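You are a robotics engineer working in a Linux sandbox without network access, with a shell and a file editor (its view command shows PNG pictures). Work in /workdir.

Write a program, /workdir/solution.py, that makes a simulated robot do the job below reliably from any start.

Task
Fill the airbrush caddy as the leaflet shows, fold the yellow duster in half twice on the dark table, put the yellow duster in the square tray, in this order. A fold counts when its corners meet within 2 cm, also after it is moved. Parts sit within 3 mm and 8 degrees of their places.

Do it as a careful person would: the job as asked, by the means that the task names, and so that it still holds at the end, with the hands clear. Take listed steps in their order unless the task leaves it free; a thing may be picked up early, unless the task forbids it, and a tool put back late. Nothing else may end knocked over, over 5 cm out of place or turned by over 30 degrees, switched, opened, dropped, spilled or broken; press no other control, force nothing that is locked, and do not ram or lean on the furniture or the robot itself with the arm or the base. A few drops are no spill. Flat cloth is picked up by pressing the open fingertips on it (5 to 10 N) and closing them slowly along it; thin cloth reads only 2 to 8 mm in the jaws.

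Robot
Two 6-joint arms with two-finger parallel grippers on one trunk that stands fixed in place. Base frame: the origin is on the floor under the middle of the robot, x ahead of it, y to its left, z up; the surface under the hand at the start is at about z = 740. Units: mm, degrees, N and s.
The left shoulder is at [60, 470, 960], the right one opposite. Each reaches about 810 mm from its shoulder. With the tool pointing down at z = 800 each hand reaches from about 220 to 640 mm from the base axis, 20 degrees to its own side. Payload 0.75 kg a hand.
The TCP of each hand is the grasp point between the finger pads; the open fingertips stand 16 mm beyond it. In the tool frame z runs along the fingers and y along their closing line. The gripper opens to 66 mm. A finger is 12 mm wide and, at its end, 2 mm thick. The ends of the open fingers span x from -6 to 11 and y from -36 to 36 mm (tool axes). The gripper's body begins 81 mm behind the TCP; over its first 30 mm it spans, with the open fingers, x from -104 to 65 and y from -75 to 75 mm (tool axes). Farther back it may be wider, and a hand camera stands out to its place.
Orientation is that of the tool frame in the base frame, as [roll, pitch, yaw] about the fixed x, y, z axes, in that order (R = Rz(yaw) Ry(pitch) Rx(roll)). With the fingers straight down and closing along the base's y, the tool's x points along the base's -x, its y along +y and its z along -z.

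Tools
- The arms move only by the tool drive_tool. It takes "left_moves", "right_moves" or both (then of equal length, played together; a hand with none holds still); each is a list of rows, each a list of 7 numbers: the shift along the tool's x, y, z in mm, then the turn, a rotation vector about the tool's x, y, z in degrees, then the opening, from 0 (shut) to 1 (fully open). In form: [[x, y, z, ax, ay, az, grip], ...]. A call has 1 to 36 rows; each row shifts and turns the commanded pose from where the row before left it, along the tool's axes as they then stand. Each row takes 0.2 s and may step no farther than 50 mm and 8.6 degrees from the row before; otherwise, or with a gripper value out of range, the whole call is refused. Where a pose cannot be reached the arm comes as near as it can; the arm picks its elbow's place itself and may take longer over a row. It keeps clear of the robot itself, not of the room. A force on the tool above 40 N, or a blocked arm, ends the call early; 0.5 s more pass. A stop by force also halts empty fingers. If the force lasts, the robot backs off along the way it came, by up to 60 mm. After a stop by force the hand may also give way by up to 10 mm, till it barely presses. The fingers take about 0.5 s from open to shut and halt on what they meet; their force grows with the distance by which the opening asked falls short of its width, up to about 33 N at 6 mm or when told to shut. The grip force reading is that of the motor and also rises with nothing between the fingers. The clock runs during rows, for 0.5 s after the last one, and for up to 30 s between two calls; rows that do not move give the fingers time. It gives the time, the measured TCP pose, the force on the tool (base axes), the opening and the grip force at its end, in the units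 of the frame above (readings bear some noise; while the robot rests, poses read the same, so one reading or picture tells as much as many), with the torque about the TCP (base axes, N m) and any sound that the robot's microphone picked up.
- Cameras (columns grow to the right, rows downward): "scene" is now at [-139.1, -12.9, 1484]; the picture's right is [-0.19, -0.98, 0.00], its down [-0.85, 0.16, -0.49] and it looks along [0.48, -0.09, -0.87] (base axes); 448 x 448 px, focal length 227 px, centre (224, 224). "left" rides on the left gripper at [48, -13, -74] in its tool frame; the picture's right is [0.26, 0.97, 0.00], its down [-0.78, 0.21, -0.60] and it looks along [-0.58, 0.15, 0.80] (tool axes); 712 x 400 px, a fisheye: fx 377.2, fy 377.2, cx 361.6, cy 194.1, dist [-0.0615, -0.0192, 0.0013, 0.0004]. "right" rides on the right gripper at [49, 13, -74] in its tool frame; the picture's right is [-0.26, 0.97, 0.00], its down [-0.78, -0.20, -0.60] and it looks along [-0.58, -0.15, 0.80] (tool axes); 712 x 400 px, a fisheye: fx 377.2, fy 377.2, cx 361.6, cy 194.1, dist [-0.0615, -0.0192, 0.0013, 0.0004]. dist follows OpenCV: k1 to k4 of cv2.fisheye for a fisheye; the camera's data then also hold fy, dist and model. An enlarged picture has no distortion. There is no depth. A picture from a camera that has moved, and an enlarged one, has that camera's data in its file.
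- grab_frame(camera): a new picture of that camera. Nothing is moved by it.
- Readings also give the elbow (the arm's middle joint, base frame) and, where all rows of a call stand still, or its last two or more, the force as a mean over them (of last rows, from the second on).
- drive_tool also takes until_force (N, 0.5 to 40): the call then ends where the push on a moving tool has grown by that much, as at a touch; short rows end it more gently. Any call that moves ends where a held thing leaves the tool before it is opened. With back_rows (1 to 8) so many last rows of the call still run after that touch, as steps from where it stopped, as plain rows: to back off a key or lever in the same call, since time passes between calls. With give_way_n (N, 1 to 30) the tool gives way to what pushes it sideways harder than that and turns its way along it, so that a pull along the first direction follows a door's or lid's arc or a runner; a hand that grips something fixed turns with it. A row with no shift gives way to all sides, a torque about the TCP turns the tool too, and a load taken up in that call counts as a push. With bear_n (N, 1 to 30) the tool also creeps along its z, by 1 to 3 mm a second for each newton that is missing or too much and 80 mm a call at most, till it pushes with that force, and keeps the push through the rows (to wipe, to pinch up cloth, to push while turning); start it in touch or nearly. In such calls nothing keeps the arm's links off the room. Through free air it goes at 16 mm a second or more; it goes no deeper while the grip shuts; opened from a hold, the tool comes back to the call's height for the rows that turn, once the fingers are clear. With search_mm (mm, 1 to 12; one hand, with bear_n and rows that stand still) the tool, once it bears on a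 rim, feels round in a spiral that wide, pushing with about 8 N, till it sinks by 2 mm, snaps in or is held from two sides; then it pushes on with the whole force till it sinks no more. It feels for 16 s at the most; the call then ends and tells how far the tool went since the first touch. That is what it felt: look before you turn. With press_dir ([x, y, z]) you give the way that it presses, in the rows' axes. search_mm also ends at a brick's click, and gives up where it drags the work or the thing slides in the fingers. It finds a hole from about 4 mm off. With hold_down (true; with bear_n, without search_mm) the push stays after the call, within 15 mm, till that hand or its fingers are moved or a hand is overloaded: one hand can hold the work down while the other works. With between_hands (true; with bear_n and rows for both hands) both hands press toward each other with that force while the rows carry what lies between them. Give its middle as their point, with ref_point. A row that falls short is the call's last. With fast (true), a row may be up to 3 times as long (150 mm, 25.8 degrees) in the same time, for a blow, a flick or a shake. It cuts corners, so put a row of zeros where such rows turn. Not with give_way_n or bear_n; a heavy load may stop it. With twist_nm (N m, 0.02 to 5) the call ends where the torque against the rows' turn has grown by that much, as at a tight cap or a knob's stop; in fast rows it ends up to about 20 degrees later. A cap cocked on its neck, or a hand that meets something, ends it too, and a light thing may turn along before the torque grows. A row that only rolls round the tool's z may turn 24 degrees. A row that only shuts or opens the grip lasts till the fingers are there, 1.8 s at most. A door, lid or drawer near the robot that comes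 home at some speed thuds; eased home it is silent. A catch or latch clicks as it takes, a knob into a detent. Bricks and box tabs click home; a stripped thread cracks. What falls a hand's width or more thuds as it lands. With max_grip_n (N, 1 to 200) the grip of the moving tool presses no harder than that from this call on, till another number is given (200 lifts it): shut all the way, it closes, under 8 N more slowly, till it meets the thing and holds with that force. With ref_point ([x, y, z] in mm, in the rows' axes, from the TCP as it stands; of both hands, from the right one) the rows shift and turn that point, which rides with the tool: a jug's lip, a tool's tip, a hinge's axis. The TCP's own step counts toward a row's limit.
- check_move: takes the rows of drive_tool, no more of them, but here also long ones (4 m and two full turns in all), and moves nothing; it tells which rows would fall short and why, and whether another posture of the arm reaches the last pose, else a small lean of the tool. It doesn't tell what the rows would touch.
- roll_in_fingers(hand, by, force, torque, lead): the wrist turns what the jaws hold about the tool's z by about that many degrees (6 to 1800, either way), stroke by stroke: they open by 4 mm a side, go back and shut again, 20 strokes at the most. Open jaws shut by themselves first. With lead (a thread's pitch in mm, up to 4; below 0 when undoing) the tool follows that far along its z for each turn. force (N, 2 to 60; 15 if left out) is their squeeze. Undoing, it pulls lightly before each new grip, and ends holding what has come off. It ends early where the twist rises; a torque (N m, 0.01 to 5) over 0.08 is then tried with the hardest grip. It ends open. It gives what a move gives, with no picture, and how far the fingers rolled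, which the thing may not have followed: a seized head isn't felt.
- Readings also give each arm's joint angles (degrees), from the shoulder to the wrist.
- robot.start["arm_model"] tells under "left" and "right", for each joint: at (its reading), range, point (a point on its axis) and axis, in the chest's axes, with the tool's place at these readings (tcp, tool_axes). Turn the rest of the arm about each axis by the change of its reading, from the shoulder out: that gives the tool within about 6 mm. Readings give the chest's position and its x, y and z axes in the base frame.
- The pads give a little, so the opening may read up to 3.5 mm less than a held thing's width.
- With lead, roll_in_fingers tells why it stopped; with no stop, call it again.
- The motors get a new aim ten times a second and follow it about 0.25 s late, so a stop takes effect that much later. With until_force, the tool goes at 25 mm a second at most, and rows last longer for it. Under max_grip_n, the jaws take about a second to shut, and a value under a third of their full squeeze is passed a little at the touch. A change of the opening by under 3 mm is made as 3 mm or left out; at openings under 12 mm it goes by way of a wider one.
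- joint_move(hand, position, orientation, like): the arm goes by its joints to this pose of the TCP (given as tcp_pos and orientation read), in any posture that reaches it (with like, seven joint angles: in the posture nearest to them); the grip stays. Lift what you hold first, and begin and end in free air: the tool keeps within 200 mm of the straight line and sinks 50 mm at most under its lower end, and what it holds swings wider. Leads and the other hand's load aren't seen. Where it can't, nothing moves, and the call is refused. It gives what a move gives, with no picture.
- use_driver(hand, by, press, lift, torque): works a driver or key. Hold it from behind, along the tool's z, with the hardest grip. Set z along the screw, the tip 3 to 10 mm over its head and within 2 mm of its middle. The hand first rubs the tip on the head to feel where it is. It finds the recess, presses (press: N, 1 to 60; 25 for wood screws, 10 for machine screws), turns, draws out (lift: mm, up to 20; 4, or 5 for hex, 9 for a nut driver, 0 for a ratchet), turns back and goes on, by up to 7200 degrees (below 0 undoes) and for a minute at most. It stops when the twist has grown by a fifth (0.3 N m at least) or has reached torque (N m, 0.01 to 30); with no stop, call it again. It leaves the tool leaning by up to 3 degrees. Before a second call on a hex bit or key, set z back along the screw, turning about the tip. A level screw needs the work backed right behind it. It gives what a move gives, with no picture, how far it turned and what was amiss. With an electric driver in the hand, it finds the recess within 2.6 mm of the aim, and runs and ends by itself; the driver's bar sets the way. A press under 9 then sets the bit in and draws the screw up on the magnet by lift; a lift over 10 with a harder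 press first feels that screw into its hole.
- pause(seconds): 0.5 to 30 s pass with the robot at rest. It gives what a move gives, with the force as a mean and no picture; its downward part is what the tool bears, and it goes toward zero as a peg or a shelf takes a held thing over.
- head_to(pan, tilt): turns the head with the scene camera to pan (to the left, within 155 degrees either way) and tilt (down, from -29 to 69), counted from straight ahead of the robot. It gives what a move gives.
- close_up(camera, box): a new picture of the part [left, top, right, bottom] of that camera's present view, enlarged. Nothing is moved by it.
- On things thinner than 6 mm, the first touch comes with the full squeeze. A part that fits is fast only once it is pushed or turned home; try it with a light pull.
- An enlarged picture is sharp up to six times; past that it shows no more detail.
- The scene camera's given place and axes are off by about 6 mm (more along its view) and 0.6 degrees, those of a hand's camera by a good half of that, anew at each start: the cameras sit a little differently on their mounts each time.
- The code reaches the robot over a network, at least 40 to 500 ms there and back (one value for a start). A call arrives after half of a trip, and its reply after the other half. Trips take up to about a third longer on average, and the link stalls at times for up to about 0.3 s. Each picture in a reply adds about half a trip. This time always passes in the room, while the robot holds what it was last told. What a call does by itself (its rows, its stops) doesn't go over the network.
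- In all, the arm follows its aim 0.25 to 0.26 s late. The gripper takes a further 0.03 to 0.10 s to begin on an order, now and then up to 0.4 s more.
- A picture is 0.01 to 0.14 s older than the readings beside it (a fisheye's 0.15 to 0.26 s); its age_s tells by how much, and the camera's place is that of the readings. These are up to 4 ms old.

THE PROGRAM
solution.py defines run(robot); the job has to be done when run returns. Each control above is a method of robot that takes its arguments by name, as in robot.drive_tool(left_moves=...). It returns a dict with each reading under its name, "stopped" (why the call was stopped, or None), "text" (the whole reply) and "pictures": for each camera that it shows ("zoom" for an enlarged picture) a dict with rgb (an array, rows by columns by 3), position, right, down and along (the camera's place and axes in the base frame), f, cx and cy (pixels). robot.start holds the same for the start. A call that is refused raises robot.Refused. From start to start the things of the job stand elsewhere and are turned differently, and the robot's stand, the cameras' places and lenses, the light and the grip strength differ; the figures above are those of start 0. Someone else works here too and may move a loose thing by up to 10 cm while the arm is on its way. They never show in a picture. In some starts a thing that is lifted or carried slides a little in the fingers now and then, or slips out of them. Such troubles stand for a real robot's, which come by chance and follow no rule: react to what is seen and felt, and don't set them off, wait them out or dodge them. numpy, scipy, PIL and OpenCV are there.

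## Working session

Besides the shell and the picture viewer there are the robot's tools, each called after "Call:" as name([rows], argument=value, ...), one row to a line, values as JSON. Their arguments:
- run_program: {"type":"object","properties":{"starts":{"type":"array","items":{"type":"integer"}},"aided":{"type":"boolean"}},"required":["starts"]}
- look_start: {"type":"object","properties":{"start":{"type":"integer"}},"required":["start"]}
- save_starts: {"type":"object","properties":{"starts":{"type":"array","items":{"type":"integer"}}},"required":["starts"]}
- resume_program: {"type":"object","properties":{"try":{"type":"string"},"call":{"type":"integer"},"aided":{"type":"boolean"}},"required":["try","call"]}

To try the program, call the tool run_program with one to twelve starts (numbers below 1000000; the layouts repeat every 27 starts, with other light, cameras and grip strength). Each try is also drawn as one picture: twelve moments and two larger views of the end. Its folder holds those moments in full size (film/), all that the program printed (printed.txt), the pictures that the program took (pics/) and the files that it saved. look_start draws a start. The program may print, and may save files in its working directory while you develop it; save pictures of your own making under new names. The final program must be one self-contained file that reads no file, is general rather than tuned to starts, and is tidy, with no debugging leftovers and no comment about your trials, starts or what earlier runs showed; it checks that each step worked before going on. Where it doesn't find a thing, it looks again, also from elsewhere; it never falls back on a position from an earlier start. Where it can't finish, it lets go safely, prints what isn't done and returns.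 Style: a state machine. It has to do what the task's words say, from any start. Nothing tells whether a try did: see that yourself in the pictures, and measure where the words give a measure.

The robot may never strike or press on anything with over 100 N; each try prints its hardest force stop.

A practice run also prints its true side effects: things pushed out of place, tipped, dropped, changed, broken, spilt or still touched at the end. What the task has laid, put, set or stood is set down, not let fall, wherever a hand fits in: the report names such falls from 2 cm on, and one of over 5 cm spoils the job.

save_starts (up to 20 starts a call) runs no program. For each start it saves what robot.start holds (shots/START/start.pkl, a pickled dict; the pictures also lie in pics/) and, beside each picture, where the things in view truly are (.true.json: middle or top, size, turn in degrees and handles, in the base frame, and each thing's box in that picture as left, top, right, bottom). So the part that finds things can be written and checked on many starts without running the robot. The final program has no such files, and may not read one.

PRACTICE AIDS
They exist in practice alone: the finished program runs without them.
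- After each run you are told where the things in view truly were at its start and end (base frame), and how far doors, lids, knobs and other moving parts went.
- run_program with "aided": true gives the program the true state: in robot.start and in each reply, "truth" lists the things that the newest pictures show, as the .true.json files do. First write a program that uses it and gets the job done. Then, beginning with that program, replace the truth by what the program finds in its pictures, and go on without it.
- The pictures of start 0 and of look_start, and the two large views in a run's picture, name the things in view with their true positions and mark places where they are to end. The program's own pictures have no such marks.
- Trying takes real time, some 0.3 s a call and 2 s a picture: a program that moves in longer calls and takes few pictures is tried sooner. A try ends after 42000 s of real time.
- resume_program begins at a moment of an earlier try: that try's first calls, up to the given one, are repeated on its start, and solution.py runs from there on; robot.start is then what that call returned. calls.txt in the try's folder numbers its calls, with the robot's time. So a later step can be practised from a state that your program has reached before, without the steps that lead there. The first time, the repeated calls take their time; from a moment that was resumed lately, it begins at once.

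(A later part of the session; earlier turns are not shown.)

```bash
cd /workdir; cat src/70_cloth.py; cat dev/drv/util.py dev/drv/c11.py dev/drv/v.py dev/build.py
```

```text
# ------------------------------------------------------ handling the duster

TIP = np.array([3.5, 0, Fingers.TIP])       # the middle of the fingertips
P = dict(force=3, gap=(0, 5, -3, 0, 5), shift=3, roll=(0, 0, 0, 0, 0), most=22, opening=(0, 35, 34, 0, 44), tilt=(0, 2, 1, 0, 8), inset=(0, 13, 20, 0, 0), lead=(0, 14, 27, 0, 0), beyond=(0, -4, 3, 0, 0), stretch=4, drop=9, iron=-3, wedge=(0, 1, 1), room=36, tow=42, retry=3.2, cameras=1)  # dev
def probe(*a): pass  # dev
record, seen, _job, _stage = probe, probe, [0], ['']  # dev


def tips_at(rotation, point):
    """Tool poses that have the fingertips at a point, for a rotation or a stack of them."""
    T = np.tile(np.eye(4), rotation.shape[:-2] + (1, 1))
    T[..., :3, :3], T[..., :3, 3] = rotation, point - rotation @ TIP
    return T


def tips(arm):
    return carry(arm.T, TIP)


def at_height(points, height):
    """Points moved to a height over the table."""
    return points * (1, 1, 0) + Z * (TABLE_Z + height)


class Pinch:
    """One or two hands that hold an edge of the duster. Their fingers close along `ahead`, the way that the
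    edge faces; `sides` tells for each hand whether its camera is to the left (1) or to the right (-1) of that.
    Points are rows, one for each hand."""
    LEANS = np.arange(-48, 49, 4.0)

    def __init__(self, world, sides, ahead, leans, layers, cameras=1):
        self.world, self.arms, self.sides, self.ahead = world, list(sides), np.array(list(sides.values())), ahead
        self.attitudes, self.leans, self.layers, self.cameras = None, np.array(leans, float), layers, cameras
        self.opening, self.tilt, self.inset, self.gap = P['opening'][layers], P['tilt'][layers], P['inset'][layers], P['gap'][layers]
        self.tab = self.opening - self.gap - 4      # how much of the cloth is in the fingers
        self.onward = Z * 35        # how much farther the hands have to be able to go from a stance

    @property
    def across(self):
        return np.cross(Z, self.ahead)

    @property
    def outward(self):
        return np.outer(self.sides, self.across)

    @property
    def poses(self):
        return np.array([arm.T for arm in self.arms])

    @property
    def points(self):
        return np.array([tips(arm) for arm in self.arms])

    def reverse(self):
        """Call the opposite direction ahead."""
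        self.ahead, self.attitudes, self.sides, self.leans = -self.ahead, -self.attitudes, -self.sides, -self.leans

    def stance(self, points, tilt=0, play=20):
        """Tool poses with the fingertips at the points: in reach, clear of each other and near to the last ones.
        They may lean sideways, and differ by about `play` from the wished tilt, which puts the wrist ahead."""
        attitudes = np.array(list(itertools.product(self.LEANS, self.LEANS if play else [tilt])))
        rotations = turn(Z * bearing(self.ahead)) @ hinge(Y, attitudes[:, 1]) @ hinge(X, attitudes[:, 0])
        ranked = []
        for index, (arm, point) in enumerate(zip(self.arms, points)):
            poses = tips_at(rotations @ pointing(-90 * self.sides[index] * self.cameras), point)
            cost = (((attitudes - (self.leans[index], tilt)) / (12, play or 1)) ** 2).sum(1)
            cost += posture_cost(arm, poses) + posture_cost(arm, shifted(poses, self.onward))
            if self.attitudes is not None:
                cost += (((attitudes - self.attitudes[index]) / 20) ** 2).sum(1)
            order, cloud = np.argsort(cost)[:min(150, np.isfinite(cost).sum())], hand_cloud(arm, max(arm.opening, 10))
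            if len(order):
                gap = self.world.clearance(shifted(poses[order], Z * 6), cloud, off_walls=8)
                cost[order] += np.maximum(8 - gap, 0) ** 2 / 8
                order = order[gap > 2.5]
            ranked.append([(cost[k], attitudes[k], poses[k], carry(poses[k], cloud)) for k in order])
        for choice in sorted(itertools.product(*ranked), key=lambda choice: sum(option[0] for option in choice))[:3000]:
            _, attitudes, poses, clouds = zip(*choice)
            if len(clouds) == 1 or cKDTree(clouds[0]).query(clouds[1], distance_upper_bound=22)[0].min() > 22:
                self.attitudes = np.array(attitudes)
                return np.array(poses)
        raise Trouble('the hands do not reach the duster')

    def through(self, stances, pace=0.4, opening=None, free=True):
        """Take the hands through stances, without a halt between them."""
        tip = pose(position=TIP)
        ways = np.array([self.poses, *stances]).swapaxes(0, 1) @ tip
        twists = np.array([list(map(twist_between, way, way[1:])) for way in ways])
        marks = np.r_[0, np.cumsum(np.maximum(norm(twists[..., :3]) / 45, norm(twists[..., 3:]) / 8).max(0) + 0.01)]
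        shares = np.interp(eased(int(2 + 1.5 * marks[-1] / pace)) * marks[-1], marks, np.arange(len(marks)))
        legs = np.minimum(shares.astype(int), len(stances) - 1)
        drive({arm: arm.route(np.array([twisted(way[leg], twist[leg] * (share - leg)) for leg, share in zip(legs, shares)]) @ inverse(tip))
               for arm, way, twist in zip(self.arms, ways, twists)}, opening, free)
        note('through', self.attitudes.ravel(), *[np.r_[tips(arm) - way[-1, :3, 3], arm.opening] for arm, way in zip(self.arms, ways)])  # dev

    def way_to(self, start, end, turned=0, play=20):
        """Stances from one set of points to another, whose line and the fingers turn by an angle on the way."""
        count = int(max(norm(end - start).max() / 45, abs(turned) / 12)) + 1
        stances, spokes = [], start - start.mean(0)
        rest = end - start.mean(0) - spokes @ turn(Z * turned).T
        for share in np.arange(1, count + 1) / count:
            self.ahead = turn(Z * turned / count) @ self.ahead
            stances.append(self.stance(start.mean(0) + spokes @ turn(Z * turned * share).T + rest * share, play=play))
        return stances

    def go(self, *waypoints, turned=0, play=20, pace=0.4):
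        """Take the fingertips through sets of points; on the last leg they turn by an angle."""
        stops = [self.points, *waypoints]
        self.through([stance for start, end in zip(stops, waypoints)
                      for stance in self.way_to(start, end, turned * (end is waypoints[-1]), play)], pace)
        self.check_hold()

    def settle(self, points, within=2):
        settle(dict(zip(self.arms, points)), TIP, within, 2, 1)

    def check_hold(self):
        if min(arm.opening for arm in self.arms) < 0.4:
            raise Trouble('the duster is not in the fingers')

    def standing(self, T, point, opening, finger=1):
        """A tool pose, shifted so that the fingertip ahead (1) or behind (-1) stands with its inner edge at a point."""
        side = finger * np.sign(T[:3, 1] @ self.ahead)
        T = tips_at(T[:3, :3], point - T[:3, 1] * side * opening / 2)
        sole = carry(T, [(x, side * (opening / 2 + y), Fingers.TIP) for x in (-2, 9) for y in (0, 2)])
        return shifted(T, Z * (point[2] - sole[:, 2].min()))

    def footing(self, edges):
        """Tool poses with the open fingers astride points of the edge, the one ahead just outside of it."""
        middles = at_height(edges + self.ahead * (self.gap - self.opening / 2), 2 + self.opening / 2 * np.sin(self.tilt * RAD))
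        return np.array([self.standing(T, at_height(edge + self.ahead * self.gap, 0), self.opening)
                         for T, edge in zip(self.stance(middles, self.tilt, 0), edges)])

    def edge_seen(self, arm, edge, outward):
        """Where exactly to take the edge, as the hand camera sees it."""
        edge = at_height(edge, self.layers)
        view = arm.look(frame_at(edge, 40))
        before = edge  # dev
        if self.inset:
            edge = cloth_corner(view, edge + outward * self.inset, self.ahead + outward) - outward * self.inset
        offsets = cloth_rim(view, edge) - edge
        beyond = (offsets @ self.ahead)[abs(offsets @ outward) < 9].max(initial=-99)
        mark(view, 'edge', [before, edge, edge + self.ahead * beyond]); note('edge', arm.name, edge + self.ahead * beyond - before)  # dev
        if abs(beyond) > 30:
            raise Trouble("the duster's edge is not where it was seen")
        return edge + self.ahead * beyond

    def take(self, points):
        """Pinch the edge at points, or just inside of them where they are corners, and lift it a little."""
        edges = points - self.outward * self.inset
        footing = self.footing(edges)
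        for arm, T in zip(self.arms, shifted(footing, self.outward * 14 - footing[:, :3, 2] * 40)):
            travel(self.world, arm, T, arm.WIDEST)
        edges = np.array([self.edge_seen(*each) for each in zip(self.arms, edges, self.outward)])
        over = shifted(self.footing(edges), Z * (8 + self.layers))
        self.through([shifted(over, Z)], 0.3, self.opening)
        for arm, T in zip(self.arms, over):
            arm.settle(T, TIP, tries=0)
        self.settle((over @ np.r_[TIP, 1])[:, :3], 1.2)
        self.leans, self.span = self.attitudes[:, 0], norm(edges[0] - edges[-1])
        probe('before', self.arms[:1], dict(edges=edges))  # dev
        self.scoop(at_height(edges + self.ahead * self.gap, 2 * (self.gap < 0)))
        self.through([shifted(self.poses, Z * 20)], 0.15, 0, False)
        probe('held', self.arms)  # dev
        self.onward = Z * 5
        self.check_hold()

    def left_behind(self, arm, outward):
        """The share of yellow on the table under a raised corner."""
        patch = at_height(tips(arm) + [self.ahead * ahead + outward * out for ahead in range(0, 15, 2) for out in range(-6, 11, 2)], 2)
        view = arm.look(frame_at(patch.mean(0), 45))
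        mark(view, 'under', patch[[0, 8, -9, -1]])  # dev
        return Colours(sample(view.sharp, view.project(patch)) / View.EDGE_WEIGHTS - view.balance).yellowness.mean()

    def pressing(self, arm, poses):
        return arm.route(np.array(poses)) + arm.spring(-Z * P['force'], poses[-1])

    def scoop(self, starts):
        """Press the fingertips down and close them slowly; the one ahead goes the whole way and raises the edge."""
        widths = np.r_[np.linspace(self.opening, 0, int(self.opening / 3.3) + 1), 0, 0]
        tilts = np.clip(np.arctan2(P['roll'][self.layers], widths) / RAD, self.tilt, P['most']) - self.tilt
        poses = {arm: [self.standing(pose(turn(self.across * tilt)) @ arm.T, start - self.ahead * (self.opening - max(width, 3)), width)
                       for width, tilt in zip(widths, tilts)]
                 for arm, start in zip(self.arms, starts)}
        row = 0
        for _ in range(3):
            drive({arm: np.vstack([arm.route(straight(arm.T, poses[arm][row], count=3)), self.pressing(arm, poses[arm][row:row + 1])])
                   for arm in self.arms}, free=False, max_grip_n=200)
            note('press', *[np.r_[tips(arm) - carry(poses[arm][row], TIP), arm.read('wrist_force')] for arm in self.arms])  # dev
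            if not drive({arm: self.pressing(arm, poses[arm][row + 1:]) for arm in self.arms}, widths[row + 1:], False, True):
                break
            row = min(np.argmax(widths < min(arm.opening for arm in self.arms) + 1), len(widths) - 2)
        note('closed', *[np.r_[tips(arm) - carry(poses[arm][-1], TIP), arm.read('wrist_force'), arm.opening, arm.read('grasp_force')] for arm in self.arms])  # dev

    def over(self, corners, short, height):
        """Where the fingertips are when the held corners are a little short of others, with the edge just taut."""
        points = at_height(corners - self.outward * self.inset - self.ahead * (self.tab + short) + X * P['shift'] * (self.layers == 1), height)
        return points.mean(0) + unit(points - points.mean(0)) * (self.span + P['stretch']) / 2

    def corners_seen(self, corners):
        """The corners that lie ahead, as far as the hand cameras see them."""
        corners = at_height(corners, self.layers)
        for index, (arm, outward) in enumerate(zip(self.arms, self.outward)):
            view = arm.look(frame_at(corners[index], 45))
            before = corners[index].copy()  # dev
            try:
                corners[index] = cloth_corner(view, corners[index], self.ahead + outward)
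            except Trouble:
                note('corner not seen', arm.name)  # dev
                pass
            mark(view, 'corner', [before, corners[index]]); note('corner', arm.name, corners[index], corners[index] - before)  # dev
        return corners

    def lay_on(self, corners, radius):
        """Bring the held corners down on the ones that lie ahead, let go and smooth them.
        The layers do not slide on each other: where the corners end is decided as the fold closes."""
        thickness, lead = 4 * self.layers, P['lead'][self.layers]
        corners = self.corners_seen(corners)
        self.go(self.over(corners, radius - self.tab, radius - self.tab + 2), self.over(corners, 90 - lead, thickness + 85), play=12, pace=0.3)
        corners = self.corners_seen(corners)
        if self.layers == 1:
            self.ahead = unit(np.cross(self.sides @ corners, Z))
        self.onward = self.ahead * 24 + Z * 10
        for height in (66, 40):
            goals = self.over(corners, height - lead, thickness + height)
            self.go(goals, play=8, pace=0.12)
            if height > 50:
                self.settle(goals)
            probe(f'at {height}', self.arms[:1], dict(corners=corners, goals=goals))  # dev
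        corners = self.corners_seen(corners)
        goals = self.over(corners, -P['beyond'][self.layers], thickness + P['drop'])
        self.go(goals + Z * 3 - self.ahead * 2, play=8, pace=0.15)
        self.settle(goals)
        probe('laid', self.arms, dict(corners=corners, goals=goals))  # dev
        self.let_go()
        (self.flatten if P['wedge'][self.layers] else self.smooth)(corners)
        self.leave()

    def flatten(self, corners):
        """Push over the kink that the fingers have left in the edge, and press it down."""
        for inset in self.inset + np.array([2, 12, 22]):
            spots = at_height(corners - self.outward * inset, 4 * self.layers + 2)
            with suppress(Trouble):
                *way, ends = [self.stance(spots - self.ahead * back + Z * up, play=10) for back, up in ((26, 26), (26, 15), (18, 6), (5, 0))]
                break
        else:
            return
        self.through(way[:1], 0.3, 0)
        self.through(way[1:2], 0.2)
        self.settle((way[1] @ np.r_[TIP, 1])[:, :3], 3)
        drive({arm: np.vstack([arm.route(np.concatenate([straight(arm.T, near, count=3), straight(near, end, count=3)])),
                               self.pressing(arm, [shifted(end, -Z * 2)] * 3)])
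               for arm, near, end in zip(self.arms, way[2], ends)}, free=False)
        note('pressed', *[np.r_[tips(arm) - carry(end, TIP), arm.read('wrist_force')] for arm, end in zip(self.arms, ends)])  # dev
        probe('stroked', self.arms)  # dev
        self.through([shifted(self.poses, Z * 25)], 0.2, free=False)
        probe('smoothed', self.arms)  # dev

    def let_go(self):
        """Open the finger ahead, so that the edge falls that way."""
        widths = np.linspace(8, 44, 5)
        ways = [np.array([shifted(T, (Z * abs(T[2, 1]) + self.ahead) * (width - 4) / 2) for width in widths]) for T in self.poses]
        drive({arm: arm.route(way) for arm, way in zip(self.arms, ways)}, widths, False)
        self.onward = Z * 5
        self.through([shifted(self.poses, Z * 18)], 0.2)
        probe('opened', self.arms)  # dev

    def smooth(self, corners):
        """Hold the cloth down with one fingertip, and stroke the kink out of its edge with the other."""
        anchors = at_height(corners - self.outward * 12 - self.ahead * 42, 4 * self.layers)
        stance, widths = self.stance(anchors + self.ahead * 12 + Z * 6, P['iron'], 0), np.linspace(6, 52, 9)
        ways = [[self.standing(T, anchor, width, -1) for width in widths] for T, anchor in zip(stance, anchors)]
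        starts = np.array([way[0] for way in ways])
        self.through([shifted(starts, Z * 26)], 0.3, 6)
        self.through([shifted(starts, Z * 6)], 0.2)
        drive({arm: np.vstack([arm.route(straight(arm.T, way[0], count=2)), self.pressing(arm, [way[0], *way, way[-1]])])
               for arm, way in zip(self.arms, ways)}, np.r_[6, 6, 6, widths, widths[-1]], False)
        note('stroked', *[np.r_[tips(arm) - carry(way[-1], TIP), arm.read('wrist_force'), np.arcsin(arm.T[2, 1]) / RAD] for arm, way in zip(self.arms, ways)])  # dev
        probe('stroked', self.arms)  # dev
        self.through([shifted(self.poses, Z * 25)], 0.2, free=False)
        probe('smoothed', self.arms)  # dev

    def slide(self, start, shift):
        """Press the shut fingers on the cloth and draw it over the table."""
        (arm,), (T,) = self.arms, self.stance(at_height(start, 2 * self.layers)[None])
        travel(self.world, arm, shifted(T, Z * 30), 0)
        arm.move(shifted(T, Z * 6), pace=0.3)
        arm.follow(np.vstack([arm.route(straight(arm.T, T, count=2)), self.pressing(arm, [T, *straight(T, shifted(T, shift), 0.15)])]), free=False)
        self.through([shifted(self.poses, Z * 30)], 0.2, free=False)

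    def leave(self):
        up = self.points + Z * 30
        aside = up + Z * 30 + [Y * 70 * arm.side for arm in self.arms]
        self.through(self.way_to(self.points, up, play=8) + self.way_to(up, aside, play=8))


def fold_once(world, left, right):
    """Take the duster up by its near edge, turn it, lay half of it down and the other half on that."""
    near_right, far_right, far_left, near_left = world.duster.corners
    span = (near_right + near_left - far_right - far_left) / 2
    length, width = norm(span), norm(near_left - near_right)
    x = max(world.table_edge + 12 + width / 2, 422)
    lowest, highest = world.tray.middle[1] + 105 + (P['room'] if x < 480 else 12) + length / 4, world.board_edge - 18 - length / 4
    middle = np.array([x, np.clip(-110, lowest, highest), 0])
    pinch = Pinch(world, {left: -1, right: 1}, unit(span), (20, 4), 1)
    pinch.take(np.array([near_left, near_right]))

    hang = length - pinch.tab
    spokes, edge = np.outer((-1, 1), X) * pinch.span / 2, middle + Y * length / 4
    start, turned = pinch.points, wrap(-90 - bearing(pinch.ahead))
    high = at_height(edge + Y * 15, hang + 20)
    pinch.go(at_height(start, 110), high - X * 40 + spokes @ turn(-Z * turned).T, high + spokes, turned=turned)
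    probe('turned')  # dev
    pinch.go(at_height(edge - Y * 25 + spokes, hang - 18), at_height(edge - Y * (length / 2 + 8) + spokes, length / 2 - 18), pace=0.3)
    pinch.reverse()
    probe('half down', (), dict(edge=edge))  # dev
    pinch.lay_on(at_height(edge + pinch.outward * width / 2, 1), length / 2)


def fold_again(world, left, right):
    """Turn the near end of the halved duster over onto its far end."""
    near_right, far_right, far_left, near_left = world.duster.corners
    span = (near_right + near_left - far_right - far_left) / 2
    pinch = Pinch(world, {left: -1, right: 1}, unit(span), (24, -12) if P['cameras'] < 0 else (28, -20), 2, P['cameras'])
    pinch.take(np.array([near_left, near_right]))
    pinch.go(at_height(pinch.points, 55), play=8, pace=0.25)
    under = pinch.left_behind(left, pinch.outward[0])
    note('under', under); record(_job[0], '2 taken')  # dev
    if under > 0.5:
        pinch.go(at_height(pinch.points + pinch.ahead * 6, 14), play=8, pace=0.25)
        pinch.let_go()
        pinch.leave()
        raise Trouble('only one layer is in the fingers')
    pinch.reverse()
    back = np.clip(pinch.points[:, 0].mean() - max(world.table_edge - 5, 300), 0, 60)
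    pinch.go(at_height(pinch.points - pinch.ahead * back, norm(span) / 2 - 18), pace=0.3)
    probe('risen')  # dev
    pinch.lay_on(np.array([far_left, far_right]) - pinch.ahead * (55 + back), norm(span) / 2)


def stow(world, left, right):
    """Take the folded duster by a fold and draw it into the tray."""
    tray, (near_right, far_right, far_left, near_left) = world.tray, world.duster.corners
    span = (near_right + far_right - far_left - near_left) / 2
    pinch = Pinch(world, {right: -1}, unit(span), (0,), 4)
    edge = world.duster.edge_near((near_right + far_right) / 2, pinch.ahead)
    room = tray.distance(at_height(edge, 15)[None])[0]
    note('room', room)  # dev
    if room < 28:
        return pinch.slide(world.duster.middle - pinch.ahead * 35, pinch.ahead * (room - 40))
    pinch.take(edge[None])
    turned = (bearing(tray.T[:3, 0]) - bearing(span) + 45) % 90 - 45
    ahead = turn(Z * turned) @ pinch.ahead
    goal = at_height(tray.middle + ahead * (norm(span) / 2 - pinch.tab + 4), Tray.FLOOR + 16)[None]
    pinch.go(at_height(pinch.points, P['tow']), at_height(goal - ahead * 40, P['tow']), turned=turned, pace=0.3)
    probe('over tray')  # dev
    pinch.go(goal, play=12, pace=0.25)
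    probe('laid', pinch.arms)  # dev
    pinch.let_go()
    pinch.leave()

def dump(rgb, tag):
    _state['n'] += 1; os.makedirs('ov', exist_ok=True); name = f"{_state['calls']:03d}_{_state['n']:03d}"
    im = rgb[:, :, ::-1].copy(); cv2.putText(im, name + ' ' + tag, (5, 22), 0, .6, (0, 255, 0), 2); cv2.imwrite(f'ov/{name}_c_{tag.replace(" ", "_")}.jpg', im)
def tell(r, tag):
    d = truth_things(r).get('yellow duster')
    if d:
        c = np.array(d['own_corners'])
        note('TRUTH', tag, str(c.astype(int).tolist()), d.get('lies_open'), d.get('top_z'), 'pairs', norm(c[0] - c[3]), norm(c[1] - c[2]), 'all', norm(c[:, None] - c).max())
def handsnap(arm, tag, points=None):
    v = arm.look(frame_at(carry(arm.T, (0, 0, 16)), 55) if points is None else points); dump(v.rgb, tag); return v
def cloth_look(job, tag):
    view = job.look_over(job.world.duster.middle - 100 * Y); tell(_last[0], tag)
    pickle.dump(dict(rgb=view.rgb, f=view.f, centre=view.centre, T=view.T, balance=view.balance), open(f'{tag}.pkl', 'wb'))
    job.world.duster = d = Cloth(view); note('cloth', d.corners[:, :2].ravel(), d.area, d.whole)
    dump(job.head.glance(frame_at(d.middle, 140)).rgb, tag); return view
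_last = [None]; _job = [None]; _call2 = Link.call
def _keep(self, c, **k):
    _last[0] = r = _call2(self, c, **k); return r
Link.call = _keep
def snap(job, tag, half=160):
    dump(job.head.glance(frame_at((job.world.tray.middle if 'tray' in _state else job.world.duster.middle) + 40 * Z - 20 * X, half)).rgb, tag); tell(_last[0], tag)
def wall(tag): note('WALL', tag, time.strftime('%H:%M:%S'))
def clear_duster(robot):
    wall('start'); job = Job(robot); job.survey(); d = job.world.duster
    hull = cv2.convexHull(np.float32(d.outline[:, :2]))
    on = [n for n, p in job.world.parts.items() if cv2.pointPolygonTest(hull, tuple(map(float, p.middle[:2])), True) > -38]
    note('ON', str(on))
    Job.waiting = property(lambda self: [n for n in self.PARTS if n in on and n not in self.placed and self.failures[n] < 4])
    job.run(job.fill); cloth_look(job, 'cleared')
    job.alone(job.arms[0]); calibrate_over_duster(job.world, job.arms[0], 2); job.alone(job.arms[1])
    return job

def quiet(f):
    import traceback
    try: f()
    except Exception as e: note('CRASH', traceback.format_exc()[-700:])

def mark(view, tag, points):
    im = view.rgb.copy()
    for k, (u, v) in enumerate(view.project(np.array(points))): cv2.circle(im, (int(np.clip(u, -99, 9999)), int(np.clip(v, -99, 9999))), 5, [(0, 255, 255), (255, 0, 255), (255, 0, 0), (255, 0, 0)][k], 2)
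    dump(im, f'{_stage[0]} {tag}')
def probe(tag, arms=(), extra=None):
    job = _job[0]; tag = f'{_stage[0]} {tag}'
    if not arms: dump(job.head.glance(frame_at(at_height(np.mean([tips(a) for a in job.arms if not a.parked] or [job.world.duster.middle], 0), 60), 170)).rgb, tag)
    for arm in arms: dump(arm.look(frame_at(at_height(tips(arm), 5), 50)).rgb, tag)
    record(job, tag, extra)
def record(job, tag, extra=None):
    tell(_last[0], tag); d = truth_things(_last[0]).get('yellow duster')
    with open('et.pkl', 'ab') as f: pickle.dump(dict(tag=tag, c=d and np.array(d['own_corners']) + getattr(job, 'offset', 0), top=d and d.get('top_z'), tips=np.array([tips(a) for a in job.arms]), T=[a.T for a in job.arms], jaws=[a.opening for a in job.arms], P=dict(P), extra=extra), f)
def seen(job, view):
    d = job.world.duster; tag = {0: 'flat', 1: 'half', 2: 'quarter', None: 'rumpled'}[d.folds]
    if norm(d.middle - job.world.tray.middle) < 80: tag = 'stowed'
    t = truth_things(_last[0]).get('yellow duster')
    if d.folds == 0 and t: job.offset = (d.corners.mean(0) - np.mean(t['own_corners'], 0)) * (1, 1, 0)
    pickle.dump(dict(rgb=view.rgb, f=view.f, centre=view.centre, T=view.T, balance=view.balance), open(f"{tag}_{_state['calls']}.pkl", 'wb'))
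    note('cloth', tag, d.corners[:, :2].ravel(), d.size, d.area, d.whole, 'tray', job.world.tray.middle); record(job, tag); wall(tag)
    dump(job.head.glance(frame_at(d.middle, 150)).rgb, tag); _stage[0] = str((d.folds or 0) + 1)
def two(key, value, k=2):
    v = list(P[key]); v[k] = value; P[key] = tuple(v)
def on_duster(job):
    d = job.world and job.world.duster
    if not d: return []
    hull = cv2.convexHull(np.float32(d.outline[:, :2]))
    return [n for n, p in job.world.parts.items() if cv2.pointPolygonTest(hull, tuple(map(float, p.middle[:2])), True) > -38]
_t0 = time.time()
def _waiting(self):
    late = time.time() - _t0 > LIMIT * 60
    return [n for n in self.PARTS if n not in self.placed and self.failures[n] < 4 and (not late or n in on_duster(self) or any(a.held and a.held.name == n for a in self.arms))]
Job.waiting = property(_waiting)
def run(robot):
    wall('start'); n = int(os.getcwd().split('start')[-1]) if 'start' in os.getcwd() else 0
    for k, v in variant(n).items(): two(k, v) if isinstance(P[k], tuple) and not isinstance(v, tuple) else P.update({k: v})
    note('P', str(variant(n))); job = _job[0] = Job(robot)
    quiet(lambda: job.run(job.survey)); wall('end')

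LIMIT = 52
def variant(n):
    g = n // 27
    return dict(gap=[-3, -5][g % 2], opening=[32, 37][g // 2 % 2], inset=[17, 23][g // 4 % 2])
import glob,sys,re
src=''.join(open(f).read() for f in sorted(glob.glob('/workdir/src/*.py')))
if len(sys.argv)>1:
    src+=open('/workdir/dev/hooks.py').read()+''.join(open(f'/workdir/dev/drv/{a}.py').read() for a in sys.argv[1:])
else:
    src=''.join(l for l in src.splitlines(True) if not l.rstrip().endswith('# dev'))
compile(src,'solution.py','exec'); open('/workdir/solution.py','w').write(src); print(len(src.splitlines()),'lines')
```

```bash
cd /workdir; cat dev/hooks.py; cat dev/ov.py; ls runs/023_start1055 runs/023_start1055/ov | head -60; for s in 999 1027 1055 1083 1112 1141 1169 1198 1228 1259 1294 1317; do echo "== $s"; grep -E "TROUBLE|WALL|CRASH" runs/023_start$s/notes.txt | cut -c1-170; done
```

```text
# ======================================================== dev hooks
import pickle, time, os
np.set_printoptions(linewidth=200, suppress=True, precision=2)
_LOG = []
_state = {'n': 0, 'calls': 0, 'pics': 0, 't': 0}
def note(*a):
    with open('notes.txt', 'a') as f:
        print(f"[{_state['calls']} {_state['t']:.0f}s]", *[np.round(x, 2) if isinstance(x, (np.ndarray, float, list)) else x for x in a], file=f)
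def _overlay(view, thing, T, others, tag):
    im = (255 * (view.rgb[:, :, ::-1] / 255) ** .75).astype('u1').copy()
    for TT, col in ((thing.T, (255, 255, 0)), (T, (255, 0, 255))):
        p, _ = view.outline(thing.at(TT), others)
        for u, v in view.project(carry(TT, p))[::1 if TT is T else 3] - .5: cv2.circle(im, (int(u * 16), int(v * 16)), 18, col, -1, cv2.LINE_AA, 4)
    _state['n'] += 1; os.makedirs('ov', exist_ok=True); name = f"{_state['calls']:03d}_{_state['n']:03d}"
    cv2.putText(im, name + ' ' + tag, (5, 22), 0, .7, (0, 255, 0), 2); cv2.imwrite(f'ov/{name}.jpg', im)
_search = search
def search(thing, view, doubt, others=()):
    f = _search(thing, view, doubt, others)
    note('  search', thing.name, twist_between(thing.T, f.T), round(f.found, 2), f.count)
    _overlay(view, thing, f.T, others, f'{thing.name} {f.found:.2f}')
    return f
_call = Link.call
def _logged(self, control, **k):
    r = _call(self, control, **k); _state['calls'] += 1; _state['t'] = r.get('time_s', _state['t'])
    if r.get('stopped'): note('STOPPED', r['stopped'])
    if control == 'drive_tool': [note('TEXT', l[:200]) for l in r['text'].split('\n') if any(w in l for w in ('reach', 'heard', 'sound'))]
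    with open('calls.pkl', 'ab') as f: pickle.dump((control, k, dict(r)), f)
    return r
Link.call = _logged
def truth_things(reply):
    t = reply.get('truth') or []
    return {x['name']: x for x in (t['things'] if isinstance(t, dict) else t)}

_find = Finder.find
def _find_logged(self, names):
    t0 = time.process_time(); found = _find(self, names); v = self.view
    _state['n'] += 1; name = f"{_state['calls']:03d}_{_state['n']:03d}"; os.makedirs('ov', exist_ok=True)
    pickle.dump(dict(rgb=v.rgb, f=v.f, centre=v.centre, T=v.T, balance=v.balance, hand=v.hand and (v.hand.shape.half * 2 - 1, v.hand.T), caddy=self.world.caddy.T,
                     parts={n: p.T for n, p in self.world.parts.items()}, names=names), open(f'ov/{name}.pkl', 'wb'))
    im = (255 * (v.rgb[:, :, ::-1] / 255) ** .75).astype('u1').copy()
    for t in found.values():
        for u, w in v.project(carry(t.T, v.outline(t)[0])) - .5: cv2.circle(im, (int(u * 16), int(w * 16)), 14, (255, 0, 255), -1, cv2.LINE_AA, 4)
        rival = max([m for m, o in self.all if o.name == t.name and (norm(o.middle - t.middle) > 8 or angle(o.T[:3, 2], t.T[:3, 2]) > 30)] + [0])
        if len(names) < 3 or not t.plain or t.merit < .9 or rival > t.merit - .1:
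            note('  found', t.name, t.middle, t.T[:3, 2], round(t.merit, 2), np.array(t.why), 'rival', round(rival, 2))
    cv2.putText(im, name + ' find', (5, 22), 0, .7, (0, 255, 0), 2); cv2.imwrite(f'ov/{name}.jpg', im)
    note('FIND', len(found), 'of', len(names), str([n for n in names if n not in found]), round(time.process_time() - t0), 's')
    return found
Finder.find = _find_logged
def _freeze(o):
    for k in ('AIRBRUSH', 'CADDY', 'BOARD', 'TRAY'):
        if o is globals()[k]: return ('@', k)
    for k in KIT:
        if o is KIT[k][0]: return ('@kit', k)
    if isinstance(o, (Link, Planner)): return ('@' + type(o).__name__,)
    if globals().get(type(o).__name__) is type(o) and hasattr(o, '__dict__') and not isinstance(o, dict): return ('@obj', type(o).__name__, _freeze(o.__dict__))
    if type(o) is dict: return {k: _freeze(v) for k, v in o.items()}
    if type(o) is list: return [_freeze(v) for v in o]
    return o
def _thaw(o, link):
    if type(o) is tuple and o and isinstance(o[0], str) and o[0][0] == '@':
        if o[0] == '@': return globals()[o[1]]
        if o[0] == '@kit': return KIT[o[1]][0]
        if o[0] == '@Link': return link
        if o[0] == '@Planner': return None
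        x = object.__new__(globals()[o[1]]); x.__dict__.update(_thaw(o[2], link)); return x
    if type(o) is dict: return {k: _thaw(v, link) for k, v in o.items()}
    if type(o) is list: return [_thaw(v, link) for v in o]
    return o
def save_job(job, tag):
    os.makedirs('jobs', exist_ok=True); pickle.dump((_freeze(job), dict(_state)), open(f"jobs/{_state['calls']}.pkl", 'wb')); note('STATE', tag)
def load_job(robot, path):
    frozen, state = pickle.load(open(path, 'rb')); link = Link(robot); job = _thaw(frozen, link); _state.update(state)
    job.world.__dict__.pop('floors', 0); job.world.set_caddy(job.world.caddy.T); job.planner = Planner(job.world, job.arms); return job
import sys,glob,cv2,numpy as np
# usage: ov.py size run:pattern ...
size=int(sys.argv[1]); ims=[]
for a in sys.argv[2:]:
    r,pats=a.split(':')
    for p in pats.split(','):
        for f in sorted(glob.glob(f'/workdir/runs/{r}/ov/{p}*.jpg')): ims.append(cv2.resize(cv2.imread(f),(size,size),interpolation=cv2.INTER_AREA))
cols=min(len(ims),2000//size); ims+=[ims[0]*0]*(-len(ims)%cols)
cv2.imwrite('/workdir/dev/a.png',np.vstack([np.hstack(ims[i:i+cols]) for i in range(0,len(ims),cols)]))
runs/023_start1055:
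calls.pkl
calls.txt
film
film.png
jobs
notes.txt
ov
pics
printed.txt
solution.py

runs/023_start1055/ov:
009_001.jpg
009_001.pkl
011_002.jpg
012_003.jpg
014_004.jpg
017_005.jpg
019_006.jpg
019_006.pkl
021_007.jpg
025_008.jpg
032_009.jpg
032_010.jpg
034_011.jpg
034_012.jpg
042_013.jpg
044_014.jpg
047_015.jpg
053_016.jpg
053_017.jpg
055_018.jpg
055_019.jpg
064_020.jpg
066_021.jpg
069_022.jpg
073_023.jpg
073_024.jpg
075_025.jpg
075_026.jpg
084_027.jpg
086_028.jpg
088_029.jpg
095_030.jpg
095_031.jpg
097_032.jpg
097_033.jpg
103_034.jpg
105_035.jpg
108_036.jpg
116_037.jpg
116_038.jpg
118_039.jpg
118_040.jpg
124_041.jpg
126_042.jpg
126_042.pkl
129_043.jpg
130_044.jpg
== 999
[0 0s] WALL start 00:39:06
[25 82s] TROUBLE fill the move was stopped: stopped in row 3 (left hand): the force on the tool passed its limit at 40 N (the readings are from after the stop); the comma
[100 231s] TROUBLE fill the large colour cup is not where it was expected
[115 262s] TROUBLE fill the large colour cup is not where it was expected
[346 666s] WALL flat 01:31:35
[430 832s] WALL half 01:48:31
[490 917s] WALL rumpled 02:03:30
[491 917s] WALL end 02:03:34
== 1027
[0 0s] WALL start 00:39:59
[82 172s] TROUBLE fill the move was stopped: stopped in row 26 (left hand): the held thing left the tool; the commanded pose is now the measured one
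[111 241s] TROUBLE fill the large colour cup is not where it was seen
[126 274s] TROUBLE fill the large colour cup is not where it was seen
[141 307s] TROUBLE fill the large colour cup is not where it was seen
[235 500s] TROUBLE fill a pose is out of reach
[244 512s] TROUBLE free_hands the brass hose coupler is not where it was expected
[381 736s] WALL flat 01:34:13
[447 845s] WALL half 01:47:15
[506 924s] WALL quarter 01:59:03
[533 964s] WALL stowed 02:07:10
[534 964s] WALL end 02:07:13
== 1055
[0 0s] WALL start 00:39:59
[235 490s] TROUBLE fill the cleaner bottle is not seen in the fingers
[235 490s] TROUBLE free_hands no place to put the cleaner bottle down
[235 490s] TROUBLE free_hands no place to put the cleaner bottle down
[235 490s] TROUBLE free_hands no place to put the cleaner bottle down
[235 490s] TROUBLE free_hands no place to put the cleaner bottle down
[235 490s] TROUBLE free_hands no place to put the cleaner bottle down
[238 499s] WALL end 01:22:16
== 1083
[0 0s] WALL start 00:40:00
[160 339s] TROUBLE fill the nozzle pot is not where it was expected
[177 385s] TROUBLE fill no way to take the nozzle pot
[207 465s] TROUBLE fill the nozzle pot is not where it was expected
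[279 614s] TROUBLE fill the brass hose coupler does not go into its place
[292 639s] TROUBLE free_hands the brass hose coupler is not where it was expected
[303 664s] TROUBLE fill no way to take the brass hose coupler
[314 689s] TROUBLE fill no way to take the brass hose coupler
[385 830s] WALL flat 01:40:22
[419 920s] TROUBLE fold_once the duster is not in the fingers
[432 944s] WALL flat 01:47:36
[483 1049s] TROUBLE fold_once the move was stopped: a pose was not reached
[485 1052s] TROUBLE free_duster the move was stopped: a pose was not reached
[487 1054s] TROUBLE free_duster the move was stopped: a pose was not reached
[489 1057s] TROUBLE free_duster the move was stopped: a pose was not reached
[491 1059s] TROUBLE free_duster the move was stopped: a pose was not reached
[493 1061s] TROUBLE free_duster the move was stopped: a pose was not reached
[494 1062s] TROUBLE finish the move was stopped: a pose was not reached
[496 1065s] TROUBLE free_duster the move was stopped: a pose was not reached
[497 1066s] TROUBLE finish the move was stopped: a pose was not reached
[499 1068s] TROUBLE free_duster the move was stopped: a pose was not reached
[500 1069s] TROUBLE finish the move was stopped: a pose was not reached
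[502 1072s] TROUBLE free_duster the move was stopped: a pose was not reached
[503 1073s] TROUBLE finish the move was stopped: a pose was not reached
[505 1075s] TROUBLE free_duster the move was stopped: a pose was not reached
[506 1076s] TROUBLE finish the move was stopped: a pose was not reached
[506 1076s] WALL end 02:02:25
== 1112
[0 0s] WALL start 00:39:06
[183 319s] TROUBLE fill the fingers do not get round the brass hose coupler
[373 636s] WALL flat 01:31:07
[455 778s] WALL rumpled 01:49:28
[456 778s] WALL end 01:49:31
== 1141
[0 0s] WALL start 00:39:58
[384 692s] WALL flat 01:33:27
[465 839s] WALL half 01:48:48
[524 921s] WALL quarter 01:59:52
[551 961s] WALL stowed 02:04:35
[552 961s] WALL end 02:04:37
== 1169
[0 0s] WALL start 00:39:06
[113 239s] TROUBLE fill the large colour cup does not go into its place
[117 245s] TROUBLE free_hands the large colour cup is not seen in the fingers
[119 247s] TROUBLE free_hands the large colour cup is not seen in the fingers
[121 249s] TROUBLE free_hands the large colour cup is not seen in the fingers
[123 251s] TROUBLE free_hands the large colour cup is not seen in the fingers
[125 252s] TROUBLE free_hands the large colour cup is not seen in the fingers
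[126 257s] WALL end 01:03:34
== 1198
[0 0s] WALL start 00:39:06
[287 568s] TROUBLE fill the fingers do not get round the blue paint bottle
[343 663s] WALL flat 01:33:46
[424 826s] WALL half 01:51:58
[483 918s] WALL quarter 02:06:46
[510 965s] WALL stowed 02:13:25
[511 965s] WALL end 02:13:27
== 1228
[0 0s] WALL start 00:39:54
[141 256s] TROUBLE fill the nozzle pot is not where it was seen
[155 286s] TROUBLE fill the nozzle pot is not where it was seen
[169 315s] TROUBLE fill the nozzle pot is not where it was seen
[183 344s] TROUBLE fill the nozzle pot is not where it was seen
[364 626s] WALL flat 01:28:42
[444 770s] WALL half 01:43:29
[503 849s] WALL rumpled 01:56:01
[504 849s] WALL end 01:56:04
== 1259
[0 0s] WALL start 00:39:04
[27 76s] TROUBLE fill no way to take the airbrush
[117 260s] TROUBLE fill the move was stopped: a pose was not reached
[135 305s] TROUBLE fill the small colour cup is not where it was expected
[146 331s] TROUBLE fill the small colour cup is not where it was expected
[161 370s] TROUBLE fill the small colour cup is not where it was expected
[367 754s] WALL flat 01:37:16
[445 914s] WALL half 01:55:07
[505 1005s] WALL quarter 02:07:27
[518 1028s] WALL quarter 02:09:26
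[545 1072s] WALL stowed 02:15:10
[546 1072s] WALL end 02:15:12
== 1294
[0 0s] WALL start 00:39:01
[19 64s] TROUBLE fill no way to take the airbrush
[29 102s] TROUBLE fill no way to take the airbrush
[40 139s] TROUBLE fill no way to take the airbrush
[50 175s] TROUBLE fill no way to take the airbrush
[326 629s] WALL flat 01:30:27
[408 770s] WALL half 01:46:20
[422 794s] TROUBLE fold_again the duster is not in the fingers
[435 815s] WALL half 01:50:09
[493 891s] WALL quarter 02:02:10
[520 930s] WALL stowed 02:07:12
[521 930s] WALL end 02:07:13
== 1317
[0 0s] WALL start 00:39:56
[282 490s] WALL flat 01:20:29
[366 644s] WALL half 01:35:51
[424 720s] WALL quarter 01:47:18
[451 759s] WALL stowed 01:53:47
[452 759s] WALL end 01:53:49
```

```bash
cd /workdir; cat > dev/nt.sh <<'E'
#!/bin/bash
# nt.sh RUN_start from to
awk -v a=$2 -v b=$3 '{n=substr($1,2)+0; if ($1 ~ /^\[[0-9]+$/) cur=n; if (cur>=a && cur<=b) print}' /workdir/runs/$1/notes.txt | cut -c1-${4:-260}
E
chmod +x dev/nt.sh; dev/nt.sh 023_start1055 195 238; echo; dev/nt.sh 023_start1169 85 126
```

```text
[195 392s] entered 5.96 [ 0.54  0.42 -5.96] [-1.9  1.2  0.8]
[196 393s] bottom -0.19 [-0.31  0.77  0.19] [ 0.  -0.4  4. ]
[199 397s]   search brass hose coupler [ 0.36 -0.42  0.57 -0.25 -0.12  0.1 ] 0.81 79
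[199 397s]   merit 0.86 [0.81 0.44 0.36] [ 4.88 -0.04  0.  ]
[199 397s] RESULT brass hose coupler [0.65 0.27]
[199 397s] STATE recheck
[199 397s] STATE fill
[201 401s]   found cleaner bottle [564.99 428.39 755.02] [-0. -1. -0.] 0.87 [0.47 0.86 0.07] rival 0.75
[201 401s] FIND 1 of 1 [] 1 s
[201 401s] PLAN cleaner bottle left True 9.45 30.0 [ 0.02  0.5  -0.86] [657.04 331.19 759.  ] [ 16.44  48.68  76.17 -31.33  65.82 125.85] [-5.13 62.15 56.65 65.84 71.03 69.19]
[203 412s]   search cleaner bottle [ 1.38 -1.12 -2.3  -0.54 -5.18 -0.16] 0.68 180
[203 412s]   merit 1.2 [0.68 0.8  0.01] [ 5.13 -0.04  0.  ]
[205 414s]   search cleaner bottle [-0.16  0.08  0.23  0.05 -0.3   0.12] 0.6 231
[205 414s]   merit 1.08 [0.57 0.76 0.02] [ 4.83 -0.04  0.  ]
[206 416s] at grasp 1.74 [ 0.29  0.31 -1.5 ]
[207 418s] closed 28.5 30.0 17.8
[209 425s]   search caddy [ 0.63  0.56  1.05 -0.08 -0.14 -0.12] 0.9 426
[209 425s]   search cleaner bottle [ 0.33  0.24  0.04 -0.04 -0.37 -0.01] 0.57 218
[209 425s] in hand [-0.05 -0.37 -0.17  0.18  0.1   0.31] 0.57 28.5
[211 427s]   search caddy [ 0.39 -0.    0.18 -0.03 -0.   -0.  ] 0.86 383
[211 427s]   search cleaner bottle [-0.01  0.05 -0.03  0.07  0.03  0.  ] 0.59 218
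[211 427s] in hand [-0.05 -0.   -0.03 -0.01 -0.08 -0.02] 0.59 28.5
[215 433s] over hole [-2.07  0.66 -3.58]
[216 435s] entered 17.74 [ -3.24   1.68 -17.74] [-6.6  1.4 12.9]
[218 436s]   search caddy [ 0.48 -0.02 -0.21 -0.03 -0.04 -0.01] 0.86 384
[218 436s]   search cleaner bottle [-1.29  1.34  0.42  1.81  1.76  0.04] 0.56 218
[218 436s] in hand [-0.41  1.04 -1.54 -0.68 -2.09 -1.26] 0.56 28.5
[222 442s] over hole [-1.96  1.52 -3.55]
[223 444s] entered 17.72 [ -2.48   4.76 -17.72] [-4.4  0.9 14.5]
[224 461s] searched 12.62 [  1.17   5.56 -12.62] time_s: 461.2
left_tcp_pos: [647.6, 346.5, 816.5]
left_orientation: [-179.2, -63.1, -77.3]
left_wrist_force: [-4.4, -0.1, 10.5]
left_mean force: [0.15, -0.25, 8.58]
left_wrist_torque: [-0.03, -0.31, 0.12]
left_opening: 28.5
left_grasp_force: 18.3
left_joint angles: [-5.2, 59.9, 0.0, 60.5, 69.9, 70.1, 64.7]
left_elbow: [347.9, 495.9, 1059.0]
right_tcp_pos: [322.3, -540.3, 1060.8]
right_orientation:
[226 462s]   search caddy [ 0.73  0.54 -0.52 -0.02  0.06 -0.13] 0.88 489
[226 462s]   search cleaner bottle [-0.02  2.55 -0.46  2.97  0.09 -0.01] 0.37 216
[226 462s] in hand [-1.55 -0.43 -2.03  0.2  -2.94  0.39] 0.37 28.5
[230 469s] over hole [1.23 1.72 1.56]
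[231 470s] entered 12.09 [  0.18   1.42 -12.09] [-4.9 -1.3 15.8]
[232 487s] searched 7.83 [ 1.08  1.9  -7.83] time_s: 487.2
left_tcp_pos: [648.8, 349.7, 811.1]
left_orientation: [178.1, -65.1, -74.1]
left_wrist_force: [14.7, 0.8, 4.9]
left_mean force: [1.02, -0.22, 8.75]
left_wrist_torque: [-0.05, -0.24, -0.01]
left_opening: 28.5
left_grasp_force: 17.7
left_joint angles: [-5.8, 61.6, 0.0, 59.6, 71.8, 71.1, 64.5]
left_elbow: [351.0, 499.8, 1051.0]
right_tcp_pos: [322.3, -540.3, 1060.8]
right_orientation: [
[233 489s] bottom 7.52 [ 0.91  1.03 -7.52] [-6.  -1.6 16.2]
[235 490s]   search caddy [-0.08  0.31  0.55  0.    0.07  0.02] 0.86 426
[235 490s]   search cleaner bottle [ 0.29  2.62  0.54  2.1  -0.27 -0.03] 0.35 184
[235 490s] in hand [-0.61 -0.72 -2.52  0.26 -2.03  0.56] 0.35 28.5
[235 490s] TROUBLE fill the cleaner bottle is not seen in the fingers
[235 490s] STATE free_hands
[235 490s] TROUBLE free_hands no place to put the cleaner bottle down
[235 490s] STATE free_hands
[235 490s] TROUBLE free_hands no place to put the cleaner bottle down
[235 490s] STATE free_hands
[235 490s] TROUBLE free_hands no place to put the cleaner bottle down
[235 490s] STATE free_hands
[235 490s] TROUBLE free_hands no place to put the cleaner bottle down
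[235 490s] STATE free_hands
[235 490s] TROUBLE free_hands no place to put the cleaner bottle down
[235 490s] STATE finish
[238 499s] WALL end 01:22:16

[86 191s]   search caddy [-0.24 -0.01 -0.07  0.17  0.17  0.12] 0.99 272
[86 191s]   search large colour cup [-0.81  0.03  0.26 -0.03  0.32 -0.  ] 0.84 121
[86 191s] in hand [ 0.76 -0.12 -0.36  0.08  0.31 -0.01] 0.84 24.9
[88 193s]   search caddy [-0.1   0.18  0.03 -0.   -0.01 -0.02] 0.98 301
[88 193s]   search large colour cup [ 0.11  0.05 -0.12  0.08 -0.05 -0.  ] 0.87 121
[88 193s] in hand [-0.09  0.07  0.13 -0.09 -0.03  0.01] 0.87 24.9
[92 199s] over hole [-0.42 -0.21  0.05]
[93 200s] entered 11.24 [ -2.88   0.14 -11.24] [-15.3   0.7   5.4]
[95 202s]   search caddy [ 0.04  0.18  0.02  0.02 -0.03 -0.03] 0.97 317
[95 202s]   search large colour cup [-1.23  0.2   0.2   0.54  2.62 -0.01] 0.86 122
[95 202s] in hand [ 1.21 -0.01 -0.37 -0.08  2.67  0.02] 0.86 24.9
[97 205s] over hole [-0.23 -0.33  0.23]
[98 207s] entered 11.2 [ -3.35  -0.43 -11.2 ] [-9.7  0.4  2.8]
[99 219s] STOPPED stopped in row 4 (left hand): it sank and bears again, or is held from two sides; the commanded pose is now the measured one
[99 219s] searched 4.4 [-0.56 -0.62 -4.4 ] time_s: 219.2
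left_tcp_pos: [655.2, 432.3, 800.3]
left_orientation: [174.7, 13.3, 166.1]
left_wrist_force: [-3.4, -0.1, -0.9]
left_mean force: [-2.17, 0.52, 7.73]
left_wrist_torque: [0.02, -0.06, -0.03]
left_opening: 24.9
left_grasp_force: 17.5
left_joint angles: [4.7, 50.5, 0.0, 61.1, -3.9, 54.5, -6.8]
left_elbow: [329.0, 448.1, 1104.8]
right_tcp_pos: [328.9, -539.8, 1053.3]
right_orientation: [-
[100 221s] bottom 4.22 [-1.04 -0.55 -4.22] [-15.4   1.4  10.7]
[102 222s]   search caddy [ 0.4   0.02 -0.27  0.11  0.03 -0.11] 0.96 323
[102 222s]   search large colour cup [-0.1  -0.25 -0.71 -0.65 -2.25  0.  ] 0.6 120
[102 222s] in hand [ 0.19 -0.26  0.69  0.26 -2.33 -0.05] 0.6 24.9
[106 229s] over hole [ 1.58 -0.19  3.33]
[107 230s] entered 4.85 [-0.12  0.04 -4.85] [-2.3  0.7  3.2]
[108 232s] bottom 4.43 [-0.46  0.03 -4.43] [-5.3  1.4 10.2]
[110 234s]   search caddy [ 0.44 -0.    0.21  0.01  0.03 -0.08] 0.95 307
[110 234s]   search large colour cup [-2.36  0.1  -0.81  0.75  4.36 -0.  ] 0.46 120
[110 234s] in hand [ 2.43 -0.3   0.45  0.01  4.43  0.  ] 0.46 24.9
[111 236s] over hole [-0.43 -0.4  -0.25]
[112 238s] entered 6.01 [-0.32 -0.23 -6.01] [0.6 0.6 2.1]
[113 239s] bottom 3.3 [-0.86  0.06 -3.3 ] [-16.6   1.7   8.2]
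[113 239s] TROUBLE fill the large colour cup does not go into its place
[113 239s] STATE free_hands
[117 245s]   search large colour cup [-0.63 -0.06  0.52  0.25  1.15  0.02] 0.3 118
[117 245s] in hand [ 0.47 -0.17 -0.65 -0.04  1.17 -0.  ] 0.3 24.9
[117 245s] TROUBLE free_hands the large colour cup is not seen in the fingers
[117 245s] STATE free_hands
[119 247s]   search large colour cup [ 0.11 -0.21  0.24 -0.13  0.17  0.01] 0.34 118
[119 247s] in hand [-0.19 -0.19 -0.2   0.15  0.15 -0.05] 0.34 24.9
[119 247s] TROUBLE free_hands the large colour cup is not seen in the fingers
[119 247s] STATE free_hands
[121 249s]   search large colour cup [ 0.17  0.14  2.62 -0.35 -2.56 -0.02] 0.32 120
[121 249s] in hand [-0.71  0.17 -2.52 -0.08 -2.58  0.03] 0.32 24.9
[121 249s] TROUBLE free_hands the large colour cup is not seen in the fingers
[121 249s] STATE free_hands
[123 251s]   search large colour cup [-1.24  0.39  3.86 -0.21 -1.61 -0.02] 0.33 123
[123 251s] in hand [ 0.34  0.18 -4.05 -0.06 -1.63  0.03] 0.33 24.9
[123 251s] TROUBLE free_hands the large colour cup is not seen in the fingers
[123 251s] STATE free_hands
[125 252s]   search large colour cup [ 0.32  0.34  2.43  0.12 -2.39 -0.02] 0.32 120
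[125 252s] in hand [-0.78  0.4  -2.32 -0.51 -2.33  0.12] 0.32 24.9
[125 252s] TROUBLE free_hands the large colour cup is not seen in the fingers
[125 252s] STATE finish
[126 257s] WALL end 01:03:34
```

```bash
cd /workdir/dev; python ov.py 400 023_start1169:086,088,095,102,110,117,125 023_start1055:209,211,218,226,235; cp a.png b.png
```

```text
(no output)
```

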